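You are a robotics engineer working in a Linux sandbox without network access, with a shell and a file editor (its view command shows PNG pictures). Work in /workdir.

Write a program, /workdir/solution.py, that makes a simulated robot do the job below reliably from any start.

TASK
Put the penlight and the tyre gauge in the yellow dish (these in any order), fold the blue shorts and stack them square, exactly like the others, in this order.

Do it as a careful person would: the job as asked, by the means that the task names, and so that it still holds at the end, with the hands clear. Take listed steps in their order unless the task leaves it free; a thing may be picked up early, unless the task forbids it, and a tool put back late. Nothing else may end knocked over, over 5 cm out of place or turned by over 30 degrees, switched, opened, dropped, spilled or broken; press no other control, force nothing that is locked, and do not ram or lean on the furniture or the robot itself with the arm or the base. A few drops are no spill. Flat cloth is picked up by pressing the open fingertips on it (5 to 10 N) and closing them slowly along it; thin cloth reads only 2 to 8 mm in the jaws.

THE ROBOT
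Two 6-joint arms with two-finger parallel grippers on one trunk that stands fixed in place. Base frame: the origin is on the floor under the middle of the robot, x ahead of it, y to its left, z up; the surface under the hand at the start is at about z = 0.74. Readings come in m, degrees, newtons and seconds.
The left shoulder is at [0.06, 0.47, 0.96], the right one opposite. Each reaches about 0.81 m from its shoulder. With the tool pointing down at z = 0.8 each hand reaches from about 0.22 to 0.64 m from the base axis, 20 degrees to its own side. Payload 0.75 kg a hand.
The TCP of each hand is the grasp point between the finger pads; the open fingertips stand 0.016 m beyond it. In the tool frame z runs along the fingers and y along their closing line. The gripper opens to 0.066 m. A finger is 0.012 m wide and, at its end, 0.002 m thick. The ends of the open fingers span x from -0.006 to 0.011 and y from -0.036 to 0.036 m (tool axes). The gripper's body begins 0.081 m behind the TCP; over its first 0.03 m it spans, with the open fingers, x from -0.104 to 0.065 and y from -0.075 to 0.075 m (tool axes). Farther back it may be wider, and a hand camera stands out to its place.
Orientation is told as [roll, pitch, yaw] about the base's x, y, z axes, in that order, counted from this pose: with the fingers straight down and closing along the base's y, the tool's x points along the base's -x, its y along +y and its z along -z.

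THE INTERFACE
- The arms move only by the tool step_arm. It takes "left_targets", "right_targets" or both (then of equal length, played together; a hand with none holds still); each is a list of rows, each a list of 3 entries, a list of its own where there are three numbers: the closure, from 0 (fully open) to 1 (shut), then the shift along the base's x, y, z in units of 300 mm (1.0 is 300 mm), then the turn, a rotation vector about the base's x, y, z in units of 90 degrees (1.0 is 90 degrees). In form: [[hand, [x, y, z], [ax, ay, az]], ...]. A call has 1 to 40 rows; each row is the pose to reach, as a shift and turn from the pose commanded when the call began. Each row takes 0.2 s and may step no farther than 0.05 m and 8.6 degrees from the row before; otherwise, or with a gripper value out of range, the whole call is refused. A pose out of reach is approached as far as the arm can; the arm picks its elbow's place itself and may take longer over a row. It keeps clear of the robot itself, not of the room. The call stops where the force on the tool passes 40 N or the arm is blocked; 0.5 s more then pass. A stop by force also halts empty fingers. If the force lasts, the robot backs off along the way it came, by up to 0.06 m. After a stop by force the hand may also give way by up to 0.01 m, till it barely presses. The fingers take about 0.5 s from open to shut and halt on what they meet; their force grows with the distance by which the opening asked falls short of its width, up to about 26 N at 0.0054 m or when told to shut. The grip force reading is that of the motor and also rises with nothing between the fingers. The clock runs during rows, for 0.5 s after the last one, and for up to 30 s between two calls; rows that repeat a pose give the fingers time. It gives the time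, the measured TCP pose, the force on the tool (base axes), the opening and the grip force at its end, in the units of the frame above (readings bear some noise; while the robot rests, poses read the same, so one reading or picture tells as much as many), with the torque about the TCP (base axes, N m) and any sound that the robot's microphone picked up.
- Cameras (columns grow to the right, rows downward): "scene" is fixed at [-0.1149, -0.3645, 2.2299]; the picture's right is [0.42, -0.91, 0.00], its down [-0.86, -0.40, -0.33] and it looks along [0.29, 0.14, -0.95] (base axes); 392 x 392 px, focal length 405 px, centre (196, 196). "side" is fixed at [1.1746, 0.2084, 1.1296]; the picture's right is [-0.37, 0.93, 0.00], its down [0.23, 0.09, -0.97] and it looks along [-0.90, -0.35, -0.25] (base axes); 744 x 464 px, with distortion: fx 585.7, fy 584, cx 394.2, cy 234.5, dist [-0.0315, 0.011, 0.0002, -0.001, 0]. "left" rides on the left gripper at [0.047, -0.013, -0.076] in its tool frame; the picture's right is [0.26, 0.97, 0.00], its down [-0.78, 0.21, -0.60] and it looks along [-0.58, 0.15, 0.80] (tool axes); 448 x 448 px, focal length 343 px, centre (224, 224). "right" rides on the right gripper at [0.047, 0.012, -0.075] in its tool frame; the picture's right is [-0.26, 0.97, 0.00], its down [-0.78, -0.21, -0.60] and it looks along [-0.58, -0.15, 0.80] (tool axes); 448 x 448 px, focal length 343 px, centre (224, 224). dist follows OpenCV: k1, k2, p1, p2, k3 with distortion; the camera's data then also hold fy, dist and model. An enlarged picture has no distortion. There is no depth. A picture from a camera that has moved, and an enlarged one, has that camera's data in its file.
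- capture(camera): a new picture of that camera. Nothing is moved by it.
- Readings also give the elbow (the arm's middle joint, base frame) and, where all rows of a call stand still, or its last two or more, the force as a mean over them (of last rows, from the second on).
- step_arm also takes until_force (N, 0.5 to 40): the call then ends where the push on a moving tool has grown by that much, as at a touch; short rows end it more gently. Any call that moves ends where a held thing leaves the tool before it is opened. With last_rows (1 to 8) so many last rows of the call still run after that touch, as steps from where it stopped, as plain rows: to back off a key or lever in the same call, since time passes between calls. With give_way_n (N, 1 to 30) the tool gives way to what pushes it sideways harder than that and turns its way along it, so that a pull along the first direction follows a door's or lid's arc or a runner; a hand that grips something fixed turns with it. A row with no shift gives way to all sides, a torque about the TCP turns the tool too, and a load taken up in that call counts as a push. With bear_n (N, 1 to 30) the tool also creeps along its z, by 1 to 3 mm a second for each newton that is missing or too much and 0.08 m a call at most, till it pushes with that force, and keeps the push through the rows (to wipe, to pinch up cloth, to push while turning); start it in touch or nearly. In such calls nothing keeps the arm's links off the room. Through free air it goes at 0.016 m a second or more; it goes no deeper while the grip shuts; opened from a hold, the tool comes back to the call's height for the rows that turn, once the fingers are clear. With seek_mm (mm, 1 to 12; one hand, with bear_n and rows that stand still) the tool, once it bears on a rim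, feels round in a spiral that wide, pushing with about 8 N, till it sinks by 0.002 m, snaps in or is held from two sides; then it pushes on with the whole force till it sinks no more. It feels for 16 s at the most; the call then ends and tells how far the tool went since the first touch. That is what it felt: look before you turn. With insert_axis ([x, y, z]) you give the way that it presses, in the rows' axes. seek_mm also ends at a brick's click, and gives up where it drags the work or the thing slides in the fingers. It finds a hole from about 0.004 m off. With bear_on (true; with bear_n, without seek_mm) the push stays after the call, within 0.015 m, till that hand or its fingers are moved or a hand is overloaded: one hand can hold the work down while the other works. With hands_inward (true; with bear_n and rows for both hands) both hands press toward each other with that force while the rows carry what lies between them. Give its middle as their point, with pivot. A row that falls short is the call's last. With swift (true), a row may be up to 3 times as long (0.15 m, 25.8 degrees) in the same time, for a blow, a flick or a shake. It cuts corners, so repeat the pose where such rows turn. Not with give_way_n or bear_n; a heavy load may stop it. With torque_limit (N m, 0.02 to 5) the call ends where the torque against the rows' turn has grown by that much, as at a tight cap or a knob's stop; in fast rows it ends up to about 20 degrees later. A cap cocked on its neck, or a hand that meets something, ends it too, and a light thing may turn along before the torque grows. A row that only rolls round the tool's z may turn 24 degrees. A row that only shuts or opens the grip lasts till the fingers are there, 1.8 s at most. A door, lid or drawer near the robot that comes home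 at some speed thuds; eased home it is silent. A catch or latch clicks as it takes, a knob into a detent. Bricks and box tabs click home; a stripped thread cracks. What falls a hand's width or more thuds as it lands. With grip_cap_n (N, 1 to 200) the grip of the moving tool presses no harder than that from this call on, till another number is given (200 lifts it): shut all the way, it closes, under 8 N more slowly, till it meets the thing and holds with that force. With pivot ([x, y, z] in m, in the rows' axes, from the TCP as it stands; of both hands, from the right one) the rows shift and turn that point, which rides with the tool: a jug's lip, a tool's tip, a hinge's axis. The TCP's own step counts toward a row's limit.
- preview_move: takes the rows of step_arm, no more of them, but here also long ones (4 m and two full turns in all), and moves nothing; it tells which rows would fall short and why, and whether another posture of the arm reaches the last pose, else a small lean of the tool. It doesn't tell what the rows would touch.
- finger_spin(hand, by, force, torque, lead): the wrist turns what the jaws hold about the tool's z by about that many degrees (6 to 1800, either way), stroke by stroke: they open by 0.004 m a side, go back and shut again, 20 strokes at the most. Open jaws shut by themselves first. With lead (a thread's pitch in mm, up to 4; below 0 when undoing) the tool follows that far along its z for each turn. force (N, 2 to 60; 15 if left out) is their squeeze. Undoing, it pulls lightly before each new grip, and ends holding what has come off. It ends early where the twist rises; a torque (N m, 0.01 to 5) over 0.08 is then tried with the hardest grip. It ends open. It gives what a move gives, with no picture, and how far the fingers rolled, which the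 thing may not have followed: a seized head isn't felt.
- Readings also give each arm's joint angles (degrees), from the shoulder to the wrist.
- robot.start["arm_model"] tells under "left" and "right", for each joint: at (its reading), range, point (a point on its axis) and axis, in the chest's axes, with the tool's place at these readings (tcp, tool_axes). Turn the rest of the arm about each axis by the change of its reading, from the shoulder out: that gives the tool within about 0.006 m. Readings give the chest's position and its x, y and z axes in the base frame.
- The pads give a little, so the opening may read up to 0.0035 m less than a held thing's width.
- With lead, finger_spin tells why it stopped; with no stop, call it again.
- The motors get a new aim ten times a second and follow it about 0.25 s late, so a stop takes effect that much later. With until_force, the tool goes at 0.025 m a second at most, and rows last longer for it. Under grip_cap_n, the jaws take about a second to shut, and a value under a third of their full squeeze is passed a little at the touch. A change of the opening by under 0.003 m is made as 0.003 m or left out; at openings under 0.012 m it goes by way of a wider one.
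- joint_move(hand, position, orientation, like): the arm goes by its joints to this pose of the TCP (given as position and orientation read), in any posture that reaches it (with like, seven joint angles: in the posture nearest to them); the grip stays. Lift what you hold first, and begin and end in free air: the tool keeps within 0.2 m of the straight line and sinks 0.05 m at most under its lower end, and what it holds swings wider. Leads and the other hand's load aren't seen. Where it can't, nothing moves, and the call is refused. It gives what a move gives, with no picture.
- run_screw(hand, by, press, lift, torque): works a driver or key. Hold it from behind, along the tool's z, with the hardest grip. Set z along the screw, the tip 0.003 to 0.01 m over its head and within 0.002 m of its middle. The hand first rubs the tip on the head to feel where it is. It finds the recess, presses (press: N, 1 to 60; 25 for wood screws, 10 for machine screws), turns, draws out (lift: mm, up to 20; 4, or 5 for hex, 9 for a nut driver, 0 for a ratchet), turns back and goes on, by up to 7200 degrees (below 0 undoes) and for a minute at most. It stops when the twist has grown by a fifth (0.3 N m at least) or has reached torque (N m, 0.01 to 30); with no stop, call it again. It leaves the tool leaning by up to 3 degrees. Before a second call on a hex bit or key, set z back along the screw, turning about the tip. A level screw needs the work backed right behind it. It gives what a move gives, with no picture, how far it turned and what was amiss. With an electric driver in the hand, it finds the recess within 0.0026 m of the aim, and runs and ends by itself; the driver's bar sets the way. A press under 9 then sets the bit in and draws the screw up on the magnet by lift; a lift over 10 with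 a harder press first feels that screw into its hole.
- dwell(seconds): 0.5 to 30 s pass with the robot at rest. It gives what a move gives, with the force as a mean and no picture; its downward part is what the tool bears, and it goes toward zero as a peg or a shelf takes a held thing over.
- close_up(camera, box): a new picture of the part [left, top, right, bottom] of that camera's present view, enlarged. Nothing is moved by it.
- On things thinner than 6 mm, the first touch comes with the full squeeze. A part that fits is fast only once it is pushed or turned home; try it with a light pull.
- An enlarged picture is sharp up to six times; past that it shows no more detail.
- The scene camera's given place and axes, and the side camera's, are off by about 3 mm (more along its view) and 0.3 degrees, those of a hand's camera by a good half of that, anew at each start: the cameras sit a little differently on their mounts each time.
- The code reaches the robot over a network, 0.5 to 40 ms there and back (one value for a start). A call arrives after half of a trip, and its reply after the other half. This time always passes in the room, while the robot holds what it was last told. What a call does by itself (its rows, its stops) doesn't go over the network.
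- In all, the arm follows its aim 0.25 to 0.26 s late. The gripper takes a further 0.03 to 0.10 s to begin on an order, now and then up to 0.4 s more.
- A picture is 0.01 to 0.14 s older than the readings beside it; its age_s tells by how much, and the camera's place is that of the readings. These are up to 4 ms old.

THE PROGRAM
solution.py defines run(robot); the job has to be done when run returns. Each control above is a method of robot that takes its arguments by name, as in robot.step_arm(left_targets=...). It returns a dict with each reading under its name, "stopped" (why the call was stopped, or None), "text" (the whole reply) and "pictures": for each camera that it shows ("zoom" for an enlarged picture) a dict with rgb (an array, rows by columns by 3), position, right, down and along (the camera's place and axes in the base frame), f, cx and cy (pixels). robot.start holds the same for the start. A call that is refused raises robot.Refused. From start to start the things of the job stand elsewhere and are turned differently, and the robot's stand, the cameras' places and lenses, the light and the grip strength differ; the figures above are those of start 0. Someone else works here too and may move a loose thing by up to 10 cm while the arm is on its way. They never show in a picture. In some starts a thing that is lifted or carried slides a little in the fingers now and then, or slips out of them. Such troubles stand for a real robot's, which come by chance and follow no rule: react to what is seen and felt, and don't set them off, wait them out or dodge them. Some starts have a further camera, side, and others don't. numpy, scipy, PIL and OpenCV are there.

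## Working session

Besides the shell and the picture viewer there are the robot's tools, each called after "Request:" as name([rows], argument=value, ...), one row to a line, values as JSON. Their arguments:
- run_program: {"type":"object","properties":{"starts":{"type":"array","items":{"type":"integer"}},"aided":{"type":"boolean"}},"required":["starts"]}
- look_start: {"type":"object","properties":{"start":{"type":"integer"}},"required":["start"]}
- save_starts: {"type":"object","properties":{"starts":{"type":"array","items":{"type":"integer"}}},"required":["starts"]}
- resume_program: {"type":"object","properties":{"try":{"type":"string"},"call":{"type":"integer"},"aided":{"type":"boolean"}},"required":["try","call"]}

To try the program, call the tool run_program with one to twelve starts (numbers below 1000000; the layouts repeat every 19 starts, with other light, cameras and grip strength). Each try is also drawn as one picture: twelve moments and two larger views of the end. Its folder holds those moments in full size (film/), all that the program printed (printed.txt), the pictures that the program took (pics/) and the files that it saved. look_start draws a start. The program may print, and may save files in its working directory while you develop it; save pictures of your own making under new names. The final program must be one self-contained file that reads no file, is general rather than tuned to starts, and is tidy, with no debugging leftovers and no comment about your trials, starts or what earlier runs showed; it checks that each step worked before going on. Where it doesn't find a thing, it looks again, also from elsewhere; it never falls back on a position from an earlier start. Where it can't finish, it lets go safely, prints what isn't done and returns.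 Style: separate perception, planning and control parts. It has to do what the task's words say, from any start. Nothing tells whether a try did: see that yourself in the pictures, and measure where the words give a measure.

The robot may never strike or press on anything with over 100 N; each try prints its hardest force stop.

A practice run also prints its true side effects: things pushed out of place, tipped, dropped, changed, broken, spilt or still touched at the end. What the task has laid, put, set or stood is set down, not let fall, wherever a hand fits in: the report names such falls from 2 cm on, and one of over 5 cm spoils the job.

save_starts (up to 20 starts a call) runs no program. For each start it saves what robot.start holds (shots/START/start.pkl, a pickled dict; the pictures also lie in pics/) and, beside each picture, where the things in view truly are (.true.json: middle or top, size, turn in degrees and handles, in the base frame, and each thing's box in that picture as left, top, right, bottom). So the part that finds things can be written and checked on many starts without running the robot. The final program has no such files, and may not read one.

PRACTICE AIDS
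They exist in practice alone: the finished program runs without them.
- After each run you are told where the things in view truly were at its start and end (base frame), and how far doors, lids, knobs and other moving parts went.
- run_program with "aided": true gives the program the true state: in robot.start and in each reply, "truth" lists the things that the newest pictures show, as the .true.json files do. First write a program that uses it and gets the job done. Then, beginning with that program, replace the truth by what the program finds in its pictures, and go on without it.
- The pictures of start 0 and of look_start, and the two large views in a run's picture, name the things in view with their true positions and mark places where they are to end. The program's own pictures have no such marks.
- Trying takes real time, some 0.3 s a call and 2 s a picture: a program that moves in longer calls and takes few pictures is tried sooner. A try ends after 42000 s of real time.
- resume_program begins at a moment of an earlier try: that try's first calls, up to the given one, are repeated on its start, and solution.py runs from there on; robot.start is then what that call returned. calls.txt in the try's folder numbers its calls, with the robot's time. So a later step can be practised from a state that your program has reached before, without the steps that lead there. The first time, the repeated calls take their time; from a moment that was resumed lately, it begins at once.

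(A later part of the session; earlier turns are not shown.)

```bash
cd /workdir && cat dev/ft26.py && cat dev/fake.py
```

```text
exec(open('/workdir/dev/fake.py').read())
import pickle; PILES=pickle.load(open('/workdir/dev/piles.pkl','rb'))
TR={2:(.665,.421,-2),4:(.6,.48,8),8:(.64,.48,0),13:(.645,.47,-6)}
for i in (map(int,sys.argv[1:]) if sys.argv[1:] else range(19)):
    f=Fake(i); r=Spy(f); log('=====',i); T=truth(i); w=Workplace(r); dish=Box(Frame(np.array(T['yellow dish inside']['top'][:2]),90.),.15,.104)
    t=T.get('grey laundry tray'); t=(*t['centre'][:2],t['yaw']) if t else TR[i]; tray=Box(Frame(np.array(t[:2]),t[2]),.3,.23); g=tray_aside(w.table,tray)
    w.tray=home=tray; w.pile=Frame(*PILES[i]); a=w.arms; Td=Tidier(w); w.look_for=lambda n:dish
    def las(*x,**k): a.park(); return None,None
    w.look_at_shorts=las
    seq=iter([tray,tray._replace(frame=g)]); w.look_at_tray=lambda:next(seq); tray=tray._replace(frame=g)
    def lp(goal=None): a.park(); w.pile=goal or w.pile
    w.look_at_pile=lp; tip_near=lambda v,p,r=0:Tip(p,None,1); line=FOLDING_LINE; pa=pile_aside(w.table,w.pile,dish); E=[]; times={}
    def go(name,fn):
        log('STAGE',name); t0=f.t
        try: return fn()
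        except Exception as ex:
            import traceback; E.append(name+':'+repr(ex)+str([l.name for l in traceback.extract_tb(ex.__traceback__)][2:5]))
        finally: times[name]=round(f.t-t0)
    def things():
        nb=Box(Frame(np.array([.5,.3]),0),.07,.02); rel=relay_place(w.table,home,nb); w.cameras.held_patch=lambda *x:np.random.rand(9,9)>.5*(i%2)
        hh=w.hands.holds_thing; w.hands.holds_thing=lambda h:True
        w.hands.hover({'left':Pinch(at((.35,.3),TABLE),30,.052,45)}); Td.set_down('left',rel); a.park(); w.hands.hover({'right':Pinch(at(rel.origin,TABLE),rel.angle+90,.052,45)})
        assert picking_hand(Box(rel,.07,.02))=='right'; assert Td.carry_to_dish('penlight',dish.frame); times['relay']=rel.origin.round(2); w.hands.holds_thing=hh; a.park()
    go('things',things)
    go('room',lambda:(Td.slide_tray(g),Td.slide_pile(pa,0.03))); F=Folder(w); SP=Spreader(w)
    class V:
        def coloured(s,c): return None
    w.cameras.hand_view=lambda *x,**k:V()
    def corner():
        p=at(tray.frame.world((-0.04,0.085)),0.747); w.hands.hover({'left':Pinch(p,t[2]+90,0.045,10)},height=0.05); assert SP.pinch_or_leave('left',p)
    go('corner',corner)
    SP.second_corner=lambda:Tip(a.position('left')[:2]+(0.115,-0.075),direction(160),1)
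    spans={0.395:iter([0.36,0.335,0.335,0.335,0.335]),0.6:iter([0.47,0.61,0.61,0.61,0.61,.61,.61,.61])}
    def stretch(l,p=0):
        v=next(spans[l]) if l in spans else {0.45:0.41,0.26:0.205}.get(l)
        if v:
            ap=unit(a.position('left')-a.position('right')); d=(v-w.hands.span())/2; a.shift({h:d*SIDE[h]*ap for h in HANDS})
        return v
    w.hands.stretch=stretch
    SP.take_first_corner=lambda:None
    w.beside_pile=lambda v:True; w.on_table=lambda v:True
    ys=iter([None,0.2,0.05,None,None,None,0.0,-0.05,0.1,None,None,0.05,-0.1,0.0,0,0,0])
    def ft(v,c,way):
        y=next(ys); return None if y is None else Tip(np.array([max(0.36,F.near+0.1),-way[1]*y]),-np.array(way),1.)
    farthest_tip=ft; sd=1 if i%2 else -1
    E1={h:np.array([(0.57,0.61,0.65)[i%3]+0.02*SIDE[h]*sd,0.02*sd+0.02+0.18*SIDE[h]]) for h in HANDS}
    TL=iter([(None,Tip(np.array([F.front+0.12,0.2*sd]),unit((0.7,-0.7*sd)),.7)),(E1,None),(E1,None)]*3)
    def lat(way): a.park(); return next(TL)
    SP.look_at_trail=lat
    go('spread',SP.take_waistband)
    gaps=iter([None,.06,.06,.06,.04,.01,.01,.01,.01,.01,.01,.01,.01,.01,.01])
    def ih(v,c,g):
        x=next(gaps)
        return x and np.array([(F.near+.045,line-.028-x/2),(F.near+.045,line-.028+x/2)])
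    inner_hem_corners=ih
    waist=go('flat',F.lay_flat)
    edge_point=lambda v,c,fr,*x:fr.world((0.005,0))
    def retake(tag):
        e=w.waist_corner; keep=dict(a.aim),dict(f.c),dict(f.r),a.readings
        class VV: seen=None
        def las3(*x,**k): a.park(); return VV(),None
        w.look_at_shorts=las3; globals()['cloth_tips']=lambda *x:[Tip(e.origin,direction(e.angle+(-45 if tag=='flat' else 45)))]; globals()['tip_near']=lambda v,p,r=0:Tip(p,None,1)
        def fn():
            SP.take_corner_from_table(e); ok=w.hands.holds_cloth('left'); y=yaw_of(a.aim['left'].axes); times[tag+'yaw']=round(wrapped(y-e.angle)); assert ok or touches(w.tray,e.origin,.01)
            if ok: SP.raise_clear('left')
        go('retake '+tag,fn); a.aim,f.c,f.r,a.readings=keep; w.look_at_shorts=las; w.waist_corner=e
    retake('flat')
    go('halve',lambda:F.halve(waist)); retake('strip')
    x0=max(F.near+0.035,0.275)-0.03
    measure_strip=lambda v,c:(Frame(np.array([x0,0.235]),-90.),0.); strip_edge=lambda v,c,s,al,side:0. if side<0 else 0.245+0.1*(al-0.16)
    def cp(aside,hold):
        a.park(); fr=Frame(aside.world((0.105,-0.02)),aside.angle); return Box(fr,.28,.305),hold[:2]+(-0.012,0)
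    F.check_pack=cp; S=stacking_place(w.table,dish)
    go('across',F.fold_across); x=go('aside',lambda:F.set_aside(S)); retake('pack'); go('fetch',lambda:Td.slide_pile(S,0.02))
    if x: H=go('stack',lambda:F.lay_on_pile(*x))
    a.park(); go('back',lambda:F.take_back(H)); x=go('aside',lambda:F.set_aside(S)); H=go('stack',lambda:F.lay_on_pile(*x)); a.park()
    def nf(): a.park(); raise Setback('x')
    w.find_shorts=nf
    go('off',SP.take_off_pile); go('room2',lambda:(w.look_at_pile(),Td.slide_pile(pa,0.03)))
    go('chain',SP.take_waistband)
    go('down',SP.put_down); a.park()
    seq=iter([tray,home]); go('tray',lambda:Td.slide_tray(home.frame)); a.park()
    print(i,round(f.t),np.array(w.table).round(2),E,{k:v for k,v in times.items() if 'yaw' in k or k=='relay'},flush=True)
# kinematic stand-in for the robot: checks that solution.py's rows are legal and reachable
import sys,copy,json,os
sys.path.insert(0,'/workdir/dev'); from util import load,truth,pic
os.makedirs('/tmp/fk',exist_ok=True); os.chdir('/tmp/fk')
exec(open('/workdir/solution.py').read())
class Fake:
    class Refused(Exception): pass
    def __init__(s,i):
        s.start=load(i); s.T=list({**truth(i,'side'),**truth(i)}.values()); s.start['truth']=s.T; s.r=dict(s.start); s.t=0
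        s.c={h:(np.array(s.r[h+'_position']),Rotation.from_euler('xyz',s.r[h+'_orientation'],degrees=True).as_matrix()@DOWN) for h in HANDS}
    def step_arm(s,**k):
        c0=dict(s.c); n=len(k.get('left_targets') or k['right_targets']); assert n<=40; worst={}
        for i in range(n):
            for h in HANDS:
                if h+'_targets' not in k: continue
                g,d,w=k[h+'_targets'][i]; p=c0[h][0]+0.3*np.array(d); R=Rotation.from_rotvec(np.array(w)*np.pi/2).as_matrix()@c0[h][1]
                assert np.linalg.norm(p-s.c[h][0])<0.0501 and angle_between(R,s.c[h][1])<8.6
                s.c[h]=(p,R); worst[h]=min(worst.get(h,99),float(posture(h,p,R).slack))
                s.r[h+'_opening']=max(0.005,0.066*(1-g)); s.r[h+'_grip_force']=25.; s.r[h+'_position']=p; s.r[h+'_orientation']=Rotation.from_matrix(R@DOWN).as_euler('xyz',degrees=True); s.r[h+'_contact_force']=[0,-10*SIDE[h],12]
            worst['gap']=min(worst.get('gap',99),1000*float(clearance(s.c['left'][0],s.c['left'][1][None],s.c['right'][0],s.c['right'][1][None])[0,0]))
        s.t+=0.2*n+0.5; bad={a:round(b) for a,b in worst.items() if b<0}
        return {**s.r,'clock':s.t,'stopped':None,'text':f'BAD {bad}' if bad else 'clock'}
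    def capture(s,camera): return {'pictures':s.start['pictures'],'truth':s.T}
    def close_up(s,**k): return {'pictures':{'zoom':s.start['pictures']['scene']},'truth':s.T}
    def put(s,A,B,C,D,N):
        t=next(t for t in s.T if t['name']=='blue shorts'); t['own_corners']=[list(x) for x in (A,B,C,D)]; t['neck']=list(N)
    def parked(s):
        for h in HANDS: s.c[h]=(np.array([0.24,0.45*SIDE[h],1.0]),tool_axes(0.)); s.r[h+'_position']=s.c[h][0]; s.r[h+'_orientation']=[0,0,0]; s.start[h+'_position']=s.c[h][0]
        return s
```

```bash
cd /workdir && cat src/d_tshorts.py
```

```text
# ----------------------------------------------------------------------------
# The job: the shorts
# ----------------------------------------------------------------------------

WIDE_HOLD = {"left": -20, "right": 20}
TWO_LAYERS = 0.00315


class Spreader:
    """Gets the shorts from a heap, or from a fold gone wrong, to a hold on both ends of their waistband."""

    def __init__(self, workplace):
        self.workplace = workplace
        self.arms, self.hands, self.cameras = workplace.arms, workplace.hands, workplace.cameras
        self.front = workplace.table.front

    def take_waistband(self):
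        """Hands the shorts on by their farthest corners till they trail from both legs, and then takes the waistband."""
        hands = self.hands
        for _ in range(6):
            self.take_first_corner()
            newest = self.take_lowest_corner()
            by_legs, corner = self.draw_out()
            if corner and not by_legs:
                newest = "left" if corner.point[1] > 0 else "right"
                hands.release([newest])
                self.pinch_tip(newest, corner)
                by_legs, _ = self.draw_out()
            if by_legs and self.take_waist_ends(self.draw_in()):
                return
            if hands.both_hold():
                self.hand_over(newest)
        raise Setback("the waistband is not found")

    def gather(self):
        """Leaves the cloth in one hand at most, and tells which."""
        arms, hands = self.arms, self.hands
        holding = list(filter(hands.holds_cloth, HANDS))
        if len(holding) == 2:
            self.hand_over("left")
        for hand in HANDS:
            if hand not in holding and not arms.is_parked(hand):
                hands.release([hand])
        arms.park()
        return holding[0] if holding else None

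    def hand_over(self, keeper):
        """Lets the cloth hang from one hand, and frees the other where the cloth has little way to swing."""
        other, span, x = OTHER[keeper], self.hands.span(), self.front + 0.09
        self.arms.carry({**reaching(keeper, (x, 0.09 * SIDE[keeper], TABLE + 0.6), 80),
                         **reaching(other, (x, (0.2 * span + 0.04) * SIDE[other], TABLE + 0.6 - 0.65 * span), 0)})
        self.arms.set_closure([other], closure_for(0.045), hold=2)
        self.arms.park([other])

    def take_anywhere(self, hand, point, ground):
        point = at(point, ground + 0.007)
        self.hands.hover({hand: Pinch(point, 0.0, 0.045, 90)}, height=0.08)
        if not self.hands.pinch({hand: point}, level=False):
            raise Setback("the shorts are not caught")

    def pick_up(self):
        """Takes the loose shorts near their edge with the hand that reaches them better, and tells which."""
        view, cloth = self.workplace.look_at_shorts(self.workplace.find_shorts(), 0.4)
        points = view.points[view.grown(cloth, -0.025) & (view.points[..., 0] > self.front)]
        hand, point = min(((hand, point) for hand in HANDS for point in points[::20]),
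                          key=lambda choice: abs(distance(choice[1], SHOULDER[choice[0]]) - 0.45))
        self.take_anywhere(hand, point, TABLE)
        return hand

    def raise_clear(self, hand):
        """Lifts the cloth straight up from where the hand holds it, and on till it hangs free."""
        arms = self.arms
        start = arms.position(hand)
        arms.carry({hand: (at(start, max(start[2], TABLE + 0.36)), yaw_of(arms.aim[hand].axes))})
        self.hands.tighten([hand])
        arms.carry(reaching(hand, (0.5, (0.25 if hand == "left" else -0.1), TABLE + 0.65), 60))

    def correction(self, hand, corner):
        """The say that a hovering hand's own camera has in where a corner lies."""
        seen = tip_near(self.cameras.hand_view(hand, corner, 0.07, TABLE + 0.01), corner)
        return at(seen.point - corner, 0) / 2 if seen else np.zeros(3)

    def pinch_tip(self, hand, tip):
        point = at(tip.point + 0.017 * tip.inward, TABLE + 0.004)
        try:
            self.hands.hover({hand: Pinch(point, heading(tip.inward) + 35 * SIDE[hand], 0.045, 40)}, height=0.05)
        except Setback:
            return
        self.pinch_or_leave(hand, point + self.correction(hand, tip.point))

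    def pinch_or_leave(self, hand, point):
        if self.hands.pinch({hand: point}, level=False):
            return True
        self.hands.release([hand])
        self.arms.park([hand])
        return False

    # The first corner

    def take_first_corner(self):
        """Takes a corner of the shorts with the left hand, if it is known where one lies."""
        corner, self.workplace.loose_corner = self.workplace.loose_corner, None
        if corner is not None:
            self.take_corner_from_table(corner)
        elif not self.gather() and touches(self.workplace.tray, self.workplace.find_shorts(), 0.0):
            any(map(self.take_corner_from_tray, (False, True)))

    def take_corner_from_table(self, expected):
        """Pinches the outermost corner so narrowly that another stays out, should it lie beneath."""
        hands, inset = self.hands, 0.017
        hands.leave_lying()
        for thickest in (0.0046, 0.0046, 0.007):
            view, cloth = self.workplace.look_at_shorts(expected.origin, 0.2, cell=0.0015)
            tip = outermost_tip(cloth_tips(view, cloth, view.seen, 0.016), expected)
            if tip is None or touches(self.workplace.tray, tip.point, 0.01):
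                break
            point = at(tip.point + inset * tip.inward, TABLE + 0.004)
            hands.hover({"left": Pinch(point, expected.angle + 90, 0.02 + inset, 40, (0.0,))}, height=0.05)
            caught = hands.pinch({"left": point + self.correction("left", tip.point)}, level=False)
            if caught and self.arms.opening("left") < thickest:
                break
            inset += -0.006 if caught else 0.007
            hands.leave_lying()

    def take_corner_from_tray(self, by_hand):
        tray, z = self.workplace.look_at_tray(), TABLE + 0.012
        view = self.cameras.top_view(tray.frame.origin, 0.2, z, 0.0012)
        wall = tray.frame.world([(-0.1, tray.width / 2), (0, tray.width / 2)])
        if by_hand or not view.sample(view.framed, wall).all():
            view = self.workplace.view_by_hand(wall.mean(axis=0), 0.15, z)
        tips = cloth_tips(view, largest_patch(view.coloured("blue")), view.seen, 0.014)
        if not tips:
            return False
        corner = max(tips, key=lambda tip: tray.frame.local(tip.point) @ (-0.35, 1)).point
        inset = 0.026 * unit(tray.frame.world((0.02, 0.01)) - corner)
        self.hands.hover({"left": Pinch(at(corner + inset, z - 0.005), tray.frame.angle + 90, 0.045, 10)}, height=0.05)
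        seen = tip_near(self.cameras.hand_view("left", corner, 0.07, z), corner)
        return seen is not None and self.pinch_or_leave("left", at(seen.point + inset, z - 0.005))

    # From corner to corner

    def take_lowest_corner(self):
        """Lets the shorts hang from one hand, tries to take their lowest corner with the other, and names that one."""
        holder = self.gather() or self.pick_up()
        if self.arms.position(holder)[2] < TABLE + 0.5:
            self.raise_clear(holder)
        tail = self.draw_out_tail(holder)
        if tail:
            self.pinch_tip(OTHER[holder], tail)
        else:
            self.put_down()
        return OTHER[holder]

    def spreads_wide(self):
        """Lifts both pinches, and tells whether the cloth lets them part wider than the shorts are long."""
        frame = Frame(np.array([self.front + 0.12, 0.0]), 0.0)
        self.arms.carry(*two_handed(frame, self.hands.span() / 2, [(0, 0.42)], WIDE_HOLD))
        self.hands.tighten(HANDS)
        return self.hands.stretch(0.6) > 0.55 and self.hands.both_hold()

    def brush(self, holder, x, height, twist):
        """Sweeps the hanging shorts sideways over the table, and gives the end that trails or None."""
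        side = SIDE[holder]
        start = -side * leftmost_reach(x, 0.585 if height > 0.5 else 0.63)
        self.arms.carry(reaching(holder, (x, start, TABLE + height + 0.18), 100, twist), hold=4)
        self.arms.carry(reaching(holder, (x, 0.3 * side, TABLE + height), 70, twist), step=0.035)
        view = self.cameras.top_view((x, 0.03 * side), 0.23, TABLE + 0.005, 0.0015)
        beneath = self.workplace.on_table(view) & (np.abs(view.points[..., 0] - x) < 0.13)
        return farthest_tip(view, self.workplace.beside_pile(view) & beneath, (0.0, -side))

    def draw_out_tail(self, holder):
        """Brushes the shorts ever lower till their lowest corner trails, and anew while that is folded under; gives it or None."""
        x, height, twists = max(0.36, self.workplace.table.near + 0.1), 0.55, [0, 45, -45, 0]
        while height > 0.1 and self.hands.holds_cloth(holder):
            tail = self.brush(holder, x, height, twists[0])
            if tail and tail.point[0] < self.front:
                x = min(x + 0.07, 0.51)
            elif tail and SIDE[holder] * tail.point[1] < 0.12 and distance(tail.point, SHOULDER[OTHER[holder]]) < 0.685:
                twists.pop(0)
                if tail.sharpness > 0.655 or not twists:
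                    return tail
                continue
            height -= 0.08
        return None

    def trail(self, stations, ground):
        self.hands.lay(two_handed(TRAIL, TRAIL_HALF_SPAN, stations, WIDE_HOLD, ground))

    def look_at_trail(self):
        return self.workplace.look_at_shorts(TRAIL.world((0.5, 0)), cell=0.0015)

    def draw_out(self):
        """Draws the shorts away from the robot by two far corners; tells whether these are the legs', and what trails."""
        if not (self.hands.both_hold() and self.spreads_wide()):
            return False, None
        self.trail(drawing_out(self.workplace.table), TABLE + 0.02)
        view, cloth = self.look_at_trail()
        return trails_broadly(view, cloth), trailing_corner(view, cloth, self.front)

    def draw_in(self):
        """Draws the shorts towards the robot by their legs, lets go and gives the waistband's ends or None."""
        self.trail(drawing_in(self.workplace.table), TABLE)
        hold = self.hands.fingertips("left")
        self.hands.release(HANDS)
        ends = waistband_ends(*self.look_at_trail())
        if ends is None:
            self.workplace.loose_corner = Frame(hold[:2] + (0, 0.02), -90.0)
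        return ends

    def take_waist_ends(self, ends):
        """Pinches the waistband across both side seams and lifts it; tells whether it hangs taut between the hands."""
        if ends is None:
            return False
        hands, angle = self.hands, frame_between(ends).angle
        inward = {hand: -SIDE[hand] * left_of(direction(angle)) for hand in HANDS}
        points = {hand: at(ends[hand] + 0.006 * inward[hand] - 0.02 * direction(angle), TABLE + 0.004) for hand in HANDS}
        hands.hover({hand: Pinch(points[hand], angle + 90, 0.04, 10) for hand in HANDS}, height=0.05)
        points = {hand: points[hand] + self.correction(hand, ends[hand]) for hand in HANDS}
        if not hands.pinch(points, 0.002, {hand: 0.008 * inward[hand] for hand in HANDS}) and not hands.both_hold():
            return False
        self.arms.carry({hand: ((0.46, 0.15 * SIDE[hand], TABLE + 0.56), WIDE_HOLD[hand]) for hand in HANDS})
        hands.tighten(HANDS)
        return 0.3 < hands.stretch(0.395) < 0.385 and hands.both_hold()

    # Out of the way

    def take_off_pile(self):
        """Moves the shorts from the pile's top, or from near it, to the left, and keeps hold of them."""
        if self.gather() == "right":
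            self.put_down()
        if not self.hands.holds_cloth("left"):
            try:
                self.take_anywhere("left", self.workplace.find_shorts(), TABLE)
            except Setback:
                self.take_anywhere("left", self.workplace.pile.world((0.09, -0.07)), PILE_TOP)
        self.raise_clear("left")
        self.arms.carry(*(reaching("left", (self.front + 0.16, y, TABLE + height), lean)
                          for y, height, lean in ((0.22, 0.6, 60), (0.3, 0.05, 0))))

    def put_down(self):
        """Lays what is held in the middle of the table, well away from its edge."""
        hand = self.gather()
        if hand:
            self.raise_clear(hand)
            if self.arms.carry(*(reaching(hand, (self.front + ahead, y * SIDE[hand], TABLE + height), lean)
                                 for ahead, y, height, lean in ((0.14, 0.05, 0.6, 80), (0.24, 0.12, 0.05, 0)))):
                self.hands.release([hand])


class Folder:
    """Lays the shorts out from their waistband, folds them twice and stacks them."""

    def __init__(self, workplace):
        self.workplace = workplace
        self.arms, self.hands, self.cameras = workplace.arms, workplace.hands, workplace.cameras
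        self.near, self.front = workplace.table.near, workplace.table.front

    def note_corner(self, frame, point, way):
        """Remembers where an end of the waistband lies and which way it runs, in case the folding has to begin anew."""
        self.workplace.loose_corner = Frame(frame.world(point), frame.angle + way)

    # Folding lengthwise

    def look_at_hems(self):
        view, cloth = self.workplace.look_at_shorts((self.front + 0.2, FOLDING_LINE), z=TABLE + 0.005)
        return view, cloth, inner_hem_corners(view, cloth, Frame(np.array([self.front + 0.05, FOLDING_LINE]), 180.0))

    def lay_flat(self):
        """Draws the shorts out on the table till their legs end side by side; gives the frame between the waistband's ends."""
        frame, half = Frame(np.array([0.0, FOLDING_LINE]), 0.0), self.hands.span() / 2
        hems, drop, room = self.near + 0.03, LENGTH, room_ahead(frame, half, FAR_REACH - 0.015)
        for again in range(3):
            if again:
                self.arms.carry(*two_handed(frame, half, [(0.55, LENGTH + 0.1)], WIDE_HOLD))
            self.hands.lay(two_handed(frame, half, outward_lay(hems, room, drop), WIDE_HOLD))
            corners = self.look_at_hems()[2]
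            if corners is None or corners[:, 0].min() < self.near + 0.015:
                hems += 0.012
            elif corners[:, 0].mean() > 0.405 + 0.012 * again:
                drop -= 0.025
            elif np.ptp(corners[:, 0]) < 0.035 + 0.01 * again:
                waist = frame_between(self.hands.holds())
                self.hands.release(HANDS)
                self.note_corner(waist, (-0.015, half), -90)
                return waist
        raise Setback("the shorts do not lie flat")

    def hover_at_hems(self, corners):
        """Brings the right hand over the legs' inner corners, far enough back to see them; gives them as seen or None."""
        middle = corners.mean(axis=0)
        skew = np.clip(np.degrees(np.arctan2(corners[0, 0] - corners[1, 0], 0.06)), -30, 30)
        line = max(90 + skew, np.interp(distance(middle, SHOULDER["right"]), (0.6, 0.68), (60, 105)))
        setback = np.interp(middle[0], (0.27, 0.36), (0, 0.035))
        pinch = Pinch(at(middle + (0.018, 0), TABLE + 0.004), line, FULL_OPENING, 10)
        self.hands.hover({"right": pinch}, 90, 0.06 + 0.3 * setback, setback)
        view = self.cameras.hand_view("right", middle, 0.11, TABLE + 0.005)
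        return inner_hem_corners(view, view.coloured("blue"), Frame(middle, 180.0))

    def take_hems(self, corners):
        """Pinches the inner corners of both legs together, first closing the gap between them."""
        trusted, misses, side, former_gap = 0.09, 0, 1, np.inf
        for attempt in range(9):
            middle, seen = corners.mean(axis=0), self.hover_at_hems(corners)
            if seen is not None and distance(seen.mean(axis=0), middle) < trusted:
                corners = seen
            if distance(corners.mean(axis=0), middle) > 0.025:
                continue
            (x, y), gap, trusted = corners.mean(axis=0), corners[1, 1] - corners[0, 1], 0.022
            point = at((max(x + 0.018, self.near + 0.02), y), TABLE + 0.004)
            if gap > (0.022 if attempt < 3 or attempt % 2 else 0.045):
                side = side if gap < former_gap - 0.005 else -side
                corners, former_gap = self.close_gap(corners, point, side if gap > 0.05 else 0), gap
                continue
            if self.hands.pinch({"right": point}, TWO_LAYERS, lift=0.04):
                return
            self.hands.put_back({"right": point}, {"right": closure_for(0.05)})
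            misses += 1
            if misses == 4:
                break
        raise Setback("the legs' ends are not caught")

    def close_gap(self, corners, point, side):
        """Draws the left leg's end (side 1), the right one's (-1) or both (0) to the middle; tells where they should be now."""
        arms, hands = self.arms, self.hands
        gap = corners[1, 1] - corners[0, 1]
        point = point + (0, side * (gap - 0.042) / 2, 0)
        opening = max(FULL_OPENING + 0.008 - gap, 0.025)
        hands.press({"right": point}, level=True)
        arms.set_closure(["right"], closure_for(opening))
        arms.settle({"right": hands.tool_place("right", point) + 0.04 * UP}, 0.02)
        return corners + np.outer((min(1 - side, 1), max(-1 - side, -1)), (0, (FULL_OPENING - opening) / 2))

    def take_waist_middle(self, edge, angle, pleat):
        """Pinches both layers in the waistband's middle, and lifts a pleat out of the shorts."""
        arms, hands, ahead = self.arms, self.hands, direction(angle)
        point = at(edge - max(0.035, 1.25 * (distance(edge, SHOULDER["left"]) - 0.7)) * ahead, TABLE + 0.004)
        hands.hover({"left": Pinch(point, angle + 90, 0.045, 20)}, 90, height=0.06)
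        for again in range(5):
            if hands.pinch({"left": point}, TWO_LAYERS, level=not again):
                hands.tighten(["left"])
                arms.carry({"left": (point + min(0.04 + 0.9 * pleat, 0.15) * UP, yaw_of(arms.aim["left"].axes))}, step=0.03)
                if arms.opening("left") > TWO_LAYERS:
                    return
            # The lower layer lags behind, so the upper one is set back onto it.
            point -= at(0.016 * ahead, 0)
            hands.put_back({"left": point}, {"left": closure_for(0.045)})
        raise Setback("the waistband's middle is not caught")

    def take_centre_line(self, waist):
        view, cloth, corners = self.look_at_hems()
        if corners is None:
            raise Setback("the shorts do not lie flat")
        edge = edge_point(view, cloth, waist, (-0.08, 0), 0, 0.12)
        self.take_waist_middle(edge, waist.angle, max(LENGTH - 0.02 - distance(edge, corners.mean(axis=0)), 0.0))
        self.take_hems(corners)

    def halve(self, waist):
        """Lifts the flat shorts by their centre line and lays them down doubled, across the table."""
        arms, hands = self.arms, self.hands
        self.take_centre_line(waist)
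        self.workplace.loose_corner = None
        yaws = {hand: wrapped(yaw_of(arms.aim[hand].axes) + 90) for hand in HANDS}
        lay = Frame(np.array([np.clip(self.near + 0.047, 0.275, 0.372), 0.0]), 0.0)
        arms.carry(*(two_handed(Frame(np.array([x, FOLDING_LINE - 0.02]), angle), half, [(0, height)], yaws)[0]
                     for x, angle, half, height in ((0.43, -70, 0.16, 0.27), (0.45, -35, 0.18, 0.33), (0.5, 0, 0.19, 0.37))))
        half = hands.stretch(0.45) / 2
        hands.lay(two_handed(lay, half, inward_lay(0.285, min(0.455, room_ahead(lay, half, 0.745))), yaws))
        hands.release(HANDS)
        self.note_corner(lay, (0.17, half + 0.013), 180)

    # Folding across

    def take_cross_fold(self):
        """Pinches all layers of the halved shorts at both ends of the second fold."""
        view, cloth = self.workplace.look_at_shorts((self.front + 0.13, 0.0))
        strip, misfit = measure_strip(view, cloth)
        if misfit > 0.0085:
            raise Setback("the shorts are not halved neatly")
        along, slant = cross_fold({along: strip_edge(view, cloth, strip, along, 1) for along in (0.36, 0.4, 0.44)})
        points = {}
        for hand, inset in (("left", 0.026), ("right", 0.043)):
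            across = strip_edge(view, cloth, strip, along, -SIDE[hand]) + SIDE[hand] * inset
            points[hand] = at(strip.world((along + slant * (across - 0.135), across)), TABLE + 0.007)
        line = frame_between(points).angle
        self.hands.hover({hand: Pinch(points[hand], line, FULL_OPENING, 60) for hand in HANDS}, -90, height=0.05)
        deeper = {hand: -0.012 * SIDE[hand] * left_of(direction(line)) for hand in HANDS}
        if not self.hands.pinch(points, 0.004, deeper, lift=0.06, force=18.0, tug=True):
            raise Setback("the cross fold is not caught")

    def held_line(self):
        """The frame between the hands, half their distance, and their yaws in that frame."""
        frame = frame_between(self.hands.holds())
        return frame, self.hands.span() / 2, {hand: yaw_of(self.arms.aim[hand].axes) - frame.angle for hand in HANDS}

    def fold_across(self):
        """Lifts the halved shorts by the cross fold and lays them down doubled, without letting go."""
        self.take_cross_fold()
        self.workplace.loose_corner = None
        held, half, yaws = self.held_line()
        self.arms.carry(*(two_handed(Frame(held.origin + (ahead, 0), angle), half, [(0, height)], yaws)[0]
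                          for ahead, angle, height in ((0, 90, 0.2), (0.015, 75, 0.31), (0.045, 45, 0.33), (0.09, 0, 0.34))))
        half = self.hands.stretch(0.26) / 2
        lay = Frame(np.array([max(self.near + 0.02, 0.3), 0.01]), 0.0)
        self.hands.lay(two_handed(lay, half, inward_lay(0.265, min(0.435, room_ahead(lay, half, 0.745))), yaws))

    def set_aside(self, stacking):
        """Slides the folded shorts to the left, where the left hand keeps its hold, and checks them."""
        _, half, yaws = self.held_line()
        aside = waiting_place(self.workplace.table, stacking, half)
        self.arms.carry(*two_handed(aside, half, [(0, self.arms.aim["right"].position[2] - TABLE), (0, 0.03)], yaws), step=0.03)
        hold = self.hands.fingertips("right")
        self.hands.release(["right"])
        self.note_corner(aside, (0.225, -0.058), 90)
        return self.check_pack(aside, hold)

    def check_pack(self, aside, hold):
        """The rectangle round the folded shorts, and where the right hand can take them again."""
        view, cloth = self.workplace.look_at_shorts(aside.world((0.1, 0)), 0.26, TABLE + 0.015, 0.0015)
        arm = (view.warmth() < 0.4 * self.workplace.warmth) & ~view.coloured("blue") & self.workplace.on_table(view)
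        pack, misfit = measure_pack(view, cloth, view.grown(view.grown(arm, -0.004), 0.006), aside.angle)
        if misfit > 0.012 or not (0.256 < pack.length < 0.3 and 0.292 < pack.width < 0.335):
            raise Setback("the shorts are not folded neatly")
        edge = edge_point(view, cloth, pack.frame, pack.frame.local(hold) + (0.03, 0), 180)
        return pack, edge + 0.016 * direction(pack.frame.angle)

    # Stacking

    def lay_on_pile(self, pack, hold):
        """Lifts the folded shorts by their fold and lays them on the pile; tells where they were let go."""
        hands, pile = self.hands, self.workplace.pile
        ahead, point = direction(pack.frame.angle), at(hold, TABLE + 0.008)
        left = hands.fingertips("left")
        hands.hover({"right": Pinch(point, pack.frame.angle, 0.056, 35)}, height=0.05)
        if not hands.pinch({"right": point}, 0.0042, {"right": 0.005 * ahead}):
            raise Setback("the folded shorts are not caught")
        self.workplace.loose_corner = None
        goals = {hand: pile.world(STACK.frame.world(pack.frame.local(place) + LAYING_DRIFT))
                 for hand, place in (("left", left), ("right", hold + 0.01 * ahead))}
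        held, half, yaws = self.held_line()
        self.arms.carry(*two_handed(held, half, [(0.02, 0.1), (0.05, 0.25), (0.05, 0.34)], yaws))
        self.arms.carry(*two_handed(frame_between(goals), half, [(0.15, 0.37)], yaws))
        return self.lay_hanging(goals, yaws)

    def lay_hanging(self, goals, yaws):
        """Lays the hanging shorts on the pile so that the hands end at their goals; tells where they let go."""
        hands, angle = self.hands, frame_between(goals).angle
        half = hands.stretch(0.26) / 2 - 0.002
        lay = Frame(Frame(goals["left"], angle).world((0, -half)), angle)
        room = room_ahead(lay, half, 0.745)
        places = two_handed(lay, half, [(min(ahead, room), height) for ahead, height in PILE_LAY], yaws, PILE_TOP + 0.006)
        hands.lay(places)
        self.arms.settle({hand: place[0] for hand, place in places[-1].items()}, 0.005)
        holds = hands.holds()
        hands.release(HANDS)
        return holds

    def correction(self, pack):
        """The shift that the stacked shorts need, or None if they lie square; a small pack may stand out less on one side."""
        self.arms.park()
        pile = self.workplace.pile
        overhang = measure_overhang(self.cameras.top_view(pile.world(PILE_MIDDLE), 0.27, PILE_TOP + 0.006, 0.0015), pile, STACK)
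        allowed = np.minimum(0.014, 0.027 + np.array([pack.length - STACK.length, pack.width - STACK.width]))
        return None if (overhang < allowed).all() else turned(0.6 * np.subtract(*overhang.clip(0)), pile.angle)

    def lay_again(self, holds, shift):
        """Peels the stacked shorts off the pile by the places where they were let go, and lays them down shifted."""
        line = frame_between(holds).angle
        points = {hand: at(hold[:2] - 0.008 * direction(line), PILE_TOP + 0.008) for hand, hold in holds.items()}
        self.hands.hover({hand: Pinch(points[hand], line, 0.056, 35) for hand in HANDS}, height=0.05)
        if not self.hands.pinch(points, 0.0042, {hand: 0.005 * direction(line) for hand in HANDS}):
            raise Setback("the stacked shorts are not caught")
        held, half, yaws = self.held_line()
        self.arms.carry(*two_handed(held, half, PILE_LIFT, yaws, PILE_TOP), step=0.035)
        return self.lay_hanging({hand: hold[:2] + shift for hand, hold in holds.items()}, yaws)
```

```bash
cd /workdir && cat src/a_plans.py src/e_job.py
```

```text
# ----------------------------------------------------------------------------
# Planning: places for the rigid things
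# ----------------------------------------------------------------------------

def touches(box, point, margin):
    return bool((np.abs(box.frame.local(point)) < np.array([box.length, box.width]) / 2 + margin).all())


def lies_in(thing, dish):
    ends = thing.frame.world([(-thing.length / 2, 0), (thing.length / 2, 0)])
    return all(touches(dish, end, -0.005) for end in ends)


def picking_hand(thing):
    return "right" if distance(thing.frame.origin, SHOULDER["right"]) < 0.595 else "left"


def relay_place(table, tray, neighbour):
    """A free place near the table's edge that both hands reach."""
    places = [np.array([max(table.near + x, 0.275), y]) for x in (0.09, 0.12) for y in np.arange(-0.1, 0.06, 0.02)]

    def cost(place):
        crowding = 0.3 * (touches(tray, place, 0.06) + touches(neighbour, place, 0.06))
        return max(distance(place, SHOULDER["left"]), distance(place, SHOULDER["right"]) + 0.02) + crowding

    return Frame(min(places, key=cost), 90.0)


def raking(point):
    """The path that rakes a thing out from under the robot's platform."""
    return at(point - (0.03, 0), TABLE + 0.006), at((0.265, point[1]), TABLE + 0.006)


def way_past(tray, start, end):
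    """Points on the straight way between two others, drawn towards the robot where the tray stands in it."""
    points = [(start + share * (end - start))[:2] for share in SHARES]
    for point in points:
        while touches(tray, point, 0.05) and point[0] > 0.25:
            point[0] -= 0.01
    return points


def tray_aside(table, tray):
    """The nearest place for the tray that leaves room for the shorts and keeps them in the left hand's reach."""
    rim = Frame(np.zeros(2), tray.frame.angle).world(along_outline(rectangle(tray.length, tray.width), 0.02))
    steps = np.stack(np.meshgrid(np.arange(0, 0.36, 0.01), np.arange(0, 0.36, 0.01)), -1).reshape(-1, 2)
    places = tray.frame.origin + steps
    x, y = np.moveaxis(places[:, None] + rim, -1, 0)
    in_the_way = np.maximum(0.29 - y, np.minimum(0.43 - y, table.front + 0.33 - x)).max(axis=1)
    off_table = y.max(axis=1) - (table.left - 0.01)
    too_far = np.linalg.norm(places - SHOULDER["left"][:2], axis=1) - 0.725
    cost = np.linalg.norm(steps, axis=1) + np.clip([5 * in_the_way, 20 * off_table, 20 * too_far], 0, None).sum(axis=0)
    return Frame(places[np.argmin(cost)], tray.frame.angle)


def tray_hold(tray, goal):
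    """The place on a wall, and the heading across it, by which the tray slides to a goal with the least turning."""
    holds = [((-tray.length / 2, y), 0.0) for y in np.arange(-0.07, 0.071, 0.02)]
    holds += [((x, tray.width / 2), 90.0) for x in np.arange(-0.1, 0.101, 0.02)]
    across = left_of(unit(tray.frame.local(goal.origin)))

    def cost(hold):
        reach = max(distance(frame.world(hold[0]), SHOULDER["left"]) for frame in (tray.frame, goal))
        return abs(across @ hold[0]) + 0.2 * max(reach - 0.58, 0) + 5 * max(reach - 0.66, 0)

    return min(holds, key=cost)


def place_in_dish(dish, neighbour):
    """Where a thing goes in the dish's frame: beside its neighbour, if that lies there."""
    side = np.sign(dish.frame.local(neighbour.frame.origin)[1]) if lies_in(neighbour, dish) else 1.0
    return np.array([0.0, -0.017 * side])


# ----------------------------------------------------------------------------
# Planning: the cloth's way
# ----------------------------------------------------------------------------

FAR_REACH = 0.71
# How far to the left the shorts' centre line lies while they are spread out.
FOLDING_LINE = 0.085
# The line along which the shorts are trailed by their legs.
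TRAIL = Frame(np.array([0.0, 0.02]), 0.0)
TRAIL_HALF_SPAN = 0.25


def leftmost_reach(x, reach=FAR_REACH):
    """How far to the left the right hand gets at this distance ahead."""
    return SHOULDER["right"][1] + np.sqrt(max(reach ** 2 - (x - SHOULDER["right"][0]) ** 2, 0))


def room_ahead(frame, half_span, reach):
    """How far ahead of a frame both hands get, side by side."""
    rooms = []
    for hand in HANDS:
        behind, aside = frame.local(SHOULDER[hand]) - (0, SIDE[hand] * half_span)
        rooms.append(behind + np.sqrt(max(reach ** 2 - aside ** 2, 0)))
    return min(rooms)


def reaching(hand, position, lean, twist=0.0):
    """A place for one hand, whose fingers lean the way the arm points."""
    return {hand: (position, bearing(hand, position) + twist, (lean, bearing(hand, position)))}


def two_handed(frame, half_span, stations, yaws, ground=TABLE):
    """Places for both hands, side by side, at stations (ahead, height) of a frame."""
    return [{hand: (at(frame.world((ahead, SIDE[hand] * half_span)), ground + height), yaws[hand] + frame.angle)
             for hand in HANDS} for ahead, height in stations]


def touching_down(edge, drop):
    """Stations that brush the lower edge of hanging cloth over the table, away from the robot, about this distance ahead."""
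    start = max(edge - 0.08, 0.245)
    return [(start, drop + 0.07), (start + 0.01, drop - 0.01), (start + 0.12, drop - 0.055)]


def drawing_out(table):
    """Stations that draw the shorts away from the robot, so that whatever hangs lowest trails."""
    return touching_down(table.front + 0.055, LENGTH) + [(0.59, 0.3), (room_ahead(TRAIL, TRAIL_HALF_SPAN, FAR_REACH), 0.04)]


def drawing_in(table):
    """Stations that drag the waistband towards the robot till both hands reach it, and fold the legs back from the edge."""
    turn = max(0.365, table.near + 0.085)
    return [(0.7, 0.54), (0.675, 0.49), (0.55, 0.425), (turn + 0.005, 0.33), (turn, 0.19), (turn + 0.065, 0.055)]


def outward_lay(hems, waist, drop):
    """Stations that lay the shorts out between two distances ahead; what does not fit in between is laid in a pleat."""
    return touching_down(hems, drop) + [(hems + drop - 0.18, 0.3), (waist - 0.22, 0.21), (waist - 0.035, 0.055), (waist, 0.035)]


def cross_fold(widths):
    """How far from the waist the fold runs, and its slant, such that the legs' ends come out as wide as the pile's."""
    slant = np.clip(min((0.311 - width) / (2 * (along - 0.27)) for along, width in widths.items()), 0, 0.09)
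    return 0.262 - 0.06 * slant, slant


def inward_lay(drop, start):
    """Stations that brush the long and then the short edge of hanging cloth over the ground, towards the robot."""
    touch = min(start - 0.115, 0.27)
    return [(start, drop + 0.07), (start - 0.015, drop + 0.015), (start - 0.09, drop - 0.03),
            (touch, 0.2), (touch - 0.085, 0.17), (0.04, 0.06), (0.0, 0.03)]


# An inward lay so short that little slides over the pile's far edge.
PILE_LAY = [(0.34, 0.33), (0.33, 0.265), (0.25, 0.245), (0.225, 0.195), (0.16, 0.168), (0.04, 0.06), (0.0, 0.03)]
PILE_LIFT = [(0.04, 0.08), (0.14, 0.18), (0.19, 0.27), (0.19, 0.34)]
# Makes up for how the cloth settles as the fingers let it go.
LAYING_DRIFT = np.array([0.001, 0.008])


# ----------------------------------------------------------------------------
# Planning: the pile's way
# ----------------------------------------------------------------------------

# The pile slides like a body of this radius of gyration when it is pressed on top, and when it is pushed by a side.
DRAG_GYRATION, PUSH_GYRATION = 0.13, 0.11


def pile_offset(frame, goal):
    """How far the pile's outline is from where it should be."""
    return np.linalg.norm(frame.world(FOLDED) - goal.world(FOLDED), axis=1).max()


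def lies_near(frame, goal, gap, turn):
    return distance(frame.world(PILE_MIDDLE), goal.world(PILE_MIDDLE)) < gap and abs(frame.angle - goal.angle) < turn


def pile_aside(table, pile, dish):
    """Where the pile leaves room for the shorts while they are spread out."""
    if pile.world(FOLDED)[:, 1].max() < FOLDING_LINE - 0.32:
        return pile
    behind_dish = dish.frame.origin[0] + dish.width / 2 + 0.035
    return Frame(np.array([max(pile.origin[0], behind_dish), max(FOLDING_LINE - 0.35, table.right + 0.30)]), 0.0)


def stacking_place(table, dish):
    """Where both hands reach over the pile, clear of the dish."""
    best, outline = np.array([max(table.near - 0.015, 0.26), -0.025, 12.0]), along_outline(FOLDED, 0.015)
    changes = sorted(np.ndindex(16, 5, 3), key=lambda change: np.dot(change, (1, 0.8, 1)))
    places = [Frame(np.array([x, y]), angle) for x, y, angle in best + np.array(changes) * (0.01, 0.01, 4)]
    return next((place for place in places if not any(touches(dish, point, 0.015) for point in place.world(outline))), places[0])


def waiting_place(table, stacking, half_span):
    """Where the hands set the folded shorts down while the pile is fetched."""
    return Frame(np.array([max(table.near + 0.05, 0.265), stacking.origin[1] + 0.335 - half_span]), stacking.angle - 7)


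def pile_motions(angle, holds, paths, dish, gyration):
    """While points of the pile follow paths: its last headings, how errors of heading grow, and how far it shoves the dish."""
    holds, paths = holds @ (1, 1j), paths @ (1, 1j)
    arms = holds - PILE_MIDDLE @ (1, 1j)
    angles, growth = [np.radians(angle) + np.zeros(len(holds))], 0.0
    for step in np.diff(paths).T:
        moment = step * np.conj(arms * np.exp(1j * angles[-1])) / (gyration ** 2 + np.abs(arms) ** 2)
        angles.append(angles[-1] + moment.imag)
        growth = growth - moment.real
    angles = np.stack(angles, axis=1)
    rim = dish.frame.world(along_outline(rectangle(dish.length, dish.width), 0.05)) @ (1, 1j)
    local = (rim - paths[..., None]) * np.exp(-1j * angles[..., None]) + holds[:, None, None]
    overlap = np.minimum(local.real + 0.02, 0.175 - np.abs(local.imag + 0.15)).max(axis=-1)
    return np.degrees(angles[:, -1]), np.exp(growth), overlap


def plan_drag(frame, goal, dish):
    """The path for a fingertip on the pile that brings it closest to a goal, past the dish."""
    spots = [(x, y) for x in np.arange(0.035, 0.24, 0.025) for y in -np.arange(0.035, 0.26, 0.025) if x < 0.17 or y > -0.16]
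    bends = [(0.5, 0.0)] + [(share, bulge) for share in (0.15, 0.5, 0.85) for bulge in (0.04, 0.08, 0.14)]
    holds = np.repeat(spots, len(bends), axis=0)
    shares, bulges = np.tile(bends, (len(spots), 1)).T[..., None]
    starts, ends = frame.world(holds), goal.world(holds)
    vias = starts + shares * (ends - starts) + bulges * (1, 0)
    paths = np.concatenate([np.linspace(starts, vias, 10, endpoint=False, axis=1), np.linspace(vias, ends, 11, axis=1)], axis=1)
    angles, growth, overlap = pile_motions(frame.angle, holds, paths, dish, DRAG_GYRATION)
    shove = (overlap.max(axis=1) - overlap[:, [0, -1]].max(axis=1).clip(0, 0.02)).clip(0)
    reach = np.linalg.norm(paths - SHOULDER["right"][:2], axis=-1).max(axis=1)
    cost = np.abs(angles - goal.angle) + 2 * growth + 30 * bulges[:, 0] + 1500 * shove
    cost += 30 * (reach - 0.58).clip(0) + 3000 * (reach - FAR_REACH).clip(0)
    best = np.argmin(cost)
    return [starts[best], vias[best], ends[best]]


# The rectangle that the folded shorts have to fill, in the pile's frame.
STACK = Box(Frame(np.array([0.139, -0.154]), 0.0), 0.278, 0.314)


Push = namedtuple("Push", "hand side hold start way length")
# Places on the pile's sides, each with the heading that leads into the pile.
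PUSH_SPOTS = ([(x, 0, -90) for x in np.arange(0.03, 0.24, 0.025)] + [(0, -y, 0) for y in np.arange(0.045, 0.23, 0.025)]
              + [(0.272, -y, 180) for y in (0.045, 0.095, 0.145)] + [(x, -0.29, 90) for x in (0.07, 0.1, 0.13, 0.16)])
PUSHES = np.array([(*spot, skew, length) for spot in PUSH_SPOTS for skew in (-15, 0, 15)
                   for length in (0.008, 0.018, 0.035, 0.06, 0.1, 0.15)])
PUSH_RUN_UP = 0.035
PUSH_HEIGHT = TABLE + 0.016


def wrist_reach(hand, points, headings):
    """How far from the shoulder the wrist has to be for pushes with the fingers pointing their way."""
    offsets = (points - SHOULDER[hand][:2]) @ (1, 1j)
    leans = headings + wrapped(np.angle(offsets, deg=True) - headings).clip(-65, 65)
    return np.abs(offsets - 0.135 * np.exp(1j * np.radians(leans)))


def turned(points, angles):
    products = points @ (1, 1j) * np.exp(1j * np.radians(angles))
    return np.stack([products.real, products.imag], axis=-1)


def pile_misses(origins, angles, goal):
    """How badly poses of the pile miss a goal; what lies beyond it is hard to draw back."""
    offsets = origins + turned(PILE_MIDDLE, angles) - goal.world(PILE_MIDDLE)
    gaps = np.linalg.norm(offsets, axis=-1)
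    return gaps + 3 * (gaps - 0.015).clip(0, 0.04) + offsets[..., 0].clip(0) + 0.002 * np.abs(angles - goal.angle)


def first_push(frame, goal, dish, barred, depth=8, breadth=80):
    """Searches for a series of pushes that takes the pile to a goal past the dish, and gives the first one's number or -1."""
    origins, angles, costs, firsts = frame.origin[None], np.array([frame.angle]), np.zeros(1), None
    ranking = [(pile_misses(*frame, goal) - 0.003, -1)]
    for _ in range(depth):
        states, moves = (grid.ravel() for grid in np.indices((len(angles), len(PUSHES))))
        holds, (sides, skews, lengths) = PUSHES[moves, :2], PUSHES[moves, 2:].T
        headings = angles[states] + sides + skews
        starts, ways = origins[states] + turned(holds, angles[states]), direction(headings).T
        run_ups, ends = starts - PUSH_RUN_UP * ways, starts + lengths[:, None] * ways
        reach = np.min([np.maximum(wrist_reach(hand, run_ups, headings), wrist_reach(hand, ends, headings)) for hand in HANDS], axis=0)
        angles, _, overlap = pile_motions(angles[states], holds, np.linspace(starts, ends, 5, axis=1), dish, PUSH_GYRATION)
        origins, firsts = ends - turned(holds, angles), moves if firsts is None else firsts[states]
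        misses = pile_misses(origins, angles, goal)
        costs = costs[states] + 0.003 + 0.03 * misses + 0.00005 * np.abs(skews) + 0.3 * (reach - 0.57).clip(0)
        costs += 3 * (overlap[:, 1:].max(axis=1) + 0.12 * lengths - overlap[:, 0].clip(0.016)).clip(0)
        blocked = (np.abs(dish.frame.local(run_ups)) < np.array([dish.length, dish.width]) / 2 + 0.025).all(axis=1)
        blocked |= (reach > 0.585) | (run_ups[:, 0] - 0.03 * ways[:, 0] < PLATFORM_EDGE + 0.06)
        blocked |= origins[:, 0] < min(frame.origin[0], 0.26) - 0.02
        costs += 10 * (blocked | np.isin(firsts, barred))
        order = np.argsort(costs + misses)
        ranking.append(((costs + misses)[order[0]], firsts[order[0]]))
        cells = np.rint(np.column_stack([origins[order] / 0.035, angles[order] / 10])) @ (1, 1e3, 1e6)
        kept = order[np.sort(np.unique(cells, return_index=True)[1])[:breadth]]
        origins, angles, costs, firsts = origins[kept], angles[kept], costs[kept], firsts[kept]
    return min(ranking)[1]


def plan_push(frame, goal, dish):
    """The next push towards a goal that a hand can make, or None if there is none or no need of one."""
    if lies_near(frame, goal, 0.02, 11):
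        return None
    barred = []
    for _ in range(25):
        barred.append(first_push(frame, goal, dish, barred))
        if barred[-1] < 0:
            break
        x, y, side, skew, length = PUSHES[barred[-1]]
        start, way = frame.world((x, y)), direction(frame.angle + side + skew)
        path = [at(start + step * way, PUSH_HEIGHT) for step in (-PUSH_RUN_UP, length)]
        costs = {hand: path_options(hand, path, way)[1].min(initial=np.inf) for hand in HANDS}
        hand = min(costs, key=costs.get)
        if np.isfinite(costs[hand]):
            return Push(hand, side, np.array([x, y]), start, way, length)
    return None


# ----------------------------------------------------------------------------
# The job as a whole
# ----------------------------------------------------------------------------

class Job:
    """Does the steps in their order, and leaves the pile and the tray where they were."""

    FOLDING_TRIES = 20
    PATIENCE = 3600.0

    def __init__(self, robot):
        self.workplace = Workplace(robot)
        self.tidier = Tidier(self.workplace)
        self.spreader = Spreader(self.workplace)
        self.folder = Folder(self.workplace)
        self.tray_home = self.workplace.look_at_tray().frame
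        self.pile_home = self.workplace.look_at_pile()
        self.pile_fetched = False
        self.stacked = False

    def steps(self):
        return [
            ("the penlight is not in the dish", lambda: self.tidier.put_in_dish("penlight", "tyre gauge")),
            ("the tyre gauge is not in the dish", lambda: self.tidier.put_in_dish("tyre gauge", "penlight")),
            ("the shorts are not folded and stacked", self.fold_and_stack),
            ("the pile is not back in its place", self.return_pile),
            ("the tray is not back in its place", self.return_tray),
            ("the dish does not hold both things at the end", self.check_dish),
        ]

    def attempt(self, step):
        """Does a step, and gives the reason if it fails."""
        try:
            step()
        except (Setback, self.workplace.arms.robot.Refused) as failure:
            return str(failure)
        except (ValueError, IndexError):
            return "a picture does not show what it should"
        return None

    def fold_and_stack(self):
        workplace = self.workplace
        self.tidier.slide_tray(tray_aside(workplace.table, workplace.look_at_tray()))
        dish = workplace.look_for("dish")
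        aside, stacking = pile_aside(workplace.table, workplace.look_at_pile(), dish), stacking_place(workplace.table, dish)
        self.tidier.slide_pile(aside, 0.03)
        for tries_left in reversed(range(self.FOLDING_TRIES)):
            reason = self.attempt(self.fold) or self.attempt(lambda: self.stack(stacking))
            if reason is None:
                return
            last = not tries_left or self.out_of_patience()
            if self.pile_fetched and not (last and self.stacked):
                self.make_room(aside)
            if last:
                self.spreader.put_down()
                raise Setback(reason)

    def fold(self):
        self.spreader.take_waistband()
        self.folder.halve(self.folder.lay_flat())
        self.folder.fold_across()

    def stack(self, stacking):
        """Brings the pile to where both hands reach over it, and lays the folded shorts on it till they lie square."""
        folder = self.folder
        pack, hold = folder.set_aside(stacking)
        self.pile_fetched = True
        self.workplace.look_at_pile()
        self.tidier.slide_pile(stacking, 0.02)
        holds = folder.lay_on_pile(pack, hold)
        self.stacked = True
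        for lays_left in reversed(range(3)):
            shift = folder.correction(pack)
            if shift is None:
                return
            if lays_left:
                holds = folder.lay_again(holds, shift)
        raise Setback("the shorts do not lie square on the pile")

    def out_of_patience(self):
        return self.workplace.arms.readings["clock"] > self.PATIENCE

    def make_room(self, aside):
        """Parts the shorts from the pile, and moves the pile out of their way again."""
        if self.workplace.loose_corner is None:
            self.spreader.take_off_pile()
        else:
            self.workplace.hands.leave_lying()
        self.stacked = False
        self.workplace.look_at_pile()
        self.tidier.slide_pile(aside, 0.03)
        self.pile_fetched = False

    def return_pile(self):
        self.workplace.look_at_pile()
        if self.stacked:
            self.tidier.push_stack(self.pile_home)
        else:
            self.tidier.slide_pile(self.pile_home, 0.025)

    def return_tray(self):
        if not self.stacked and not touches(self.workplace.tray, self.workplace.find_shorts(), 0.0):
            raise Setback("the shorts lie in its way")
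        self.tidier.slide_tray(self.tray_home)

    def check_dish(self):
        self.tidier.put_in_dish("penlight", "tyre gauge")
        self.tidier.put_in_dish("tyre gauge", "penlight")

    def clear_hands(self):
        """Sets down whatever is still held, and takes the hands away."""
        arms, hands = self.workplace.arms, self.workplace.hands
        for hand in HANDS:
            if arms.aim[hand].closure > 0.94:
                if arms.opening(hand) > EMPTY:
                    point = hands.fingertips(hand)
                    arms.shift({hand: (self.workplace.ground(point) + 0.02 - point[2]) * UP}, step=0.03)
                hands.let_go(hand, 0.02)
        arms.park()


def run(robot):
    try:
        job = Job(robot)
    except (Setback, robot.Refused) as failure:
        print(f"Nothing is done: {failure}.")
        return
    for shortcoming, step in job.steps():
        reason = job.attempt(step)
        job.attempt(job.clear_hands)
        if reason:
            print(f"Not done: {shortcoming} ({reason}).")
```

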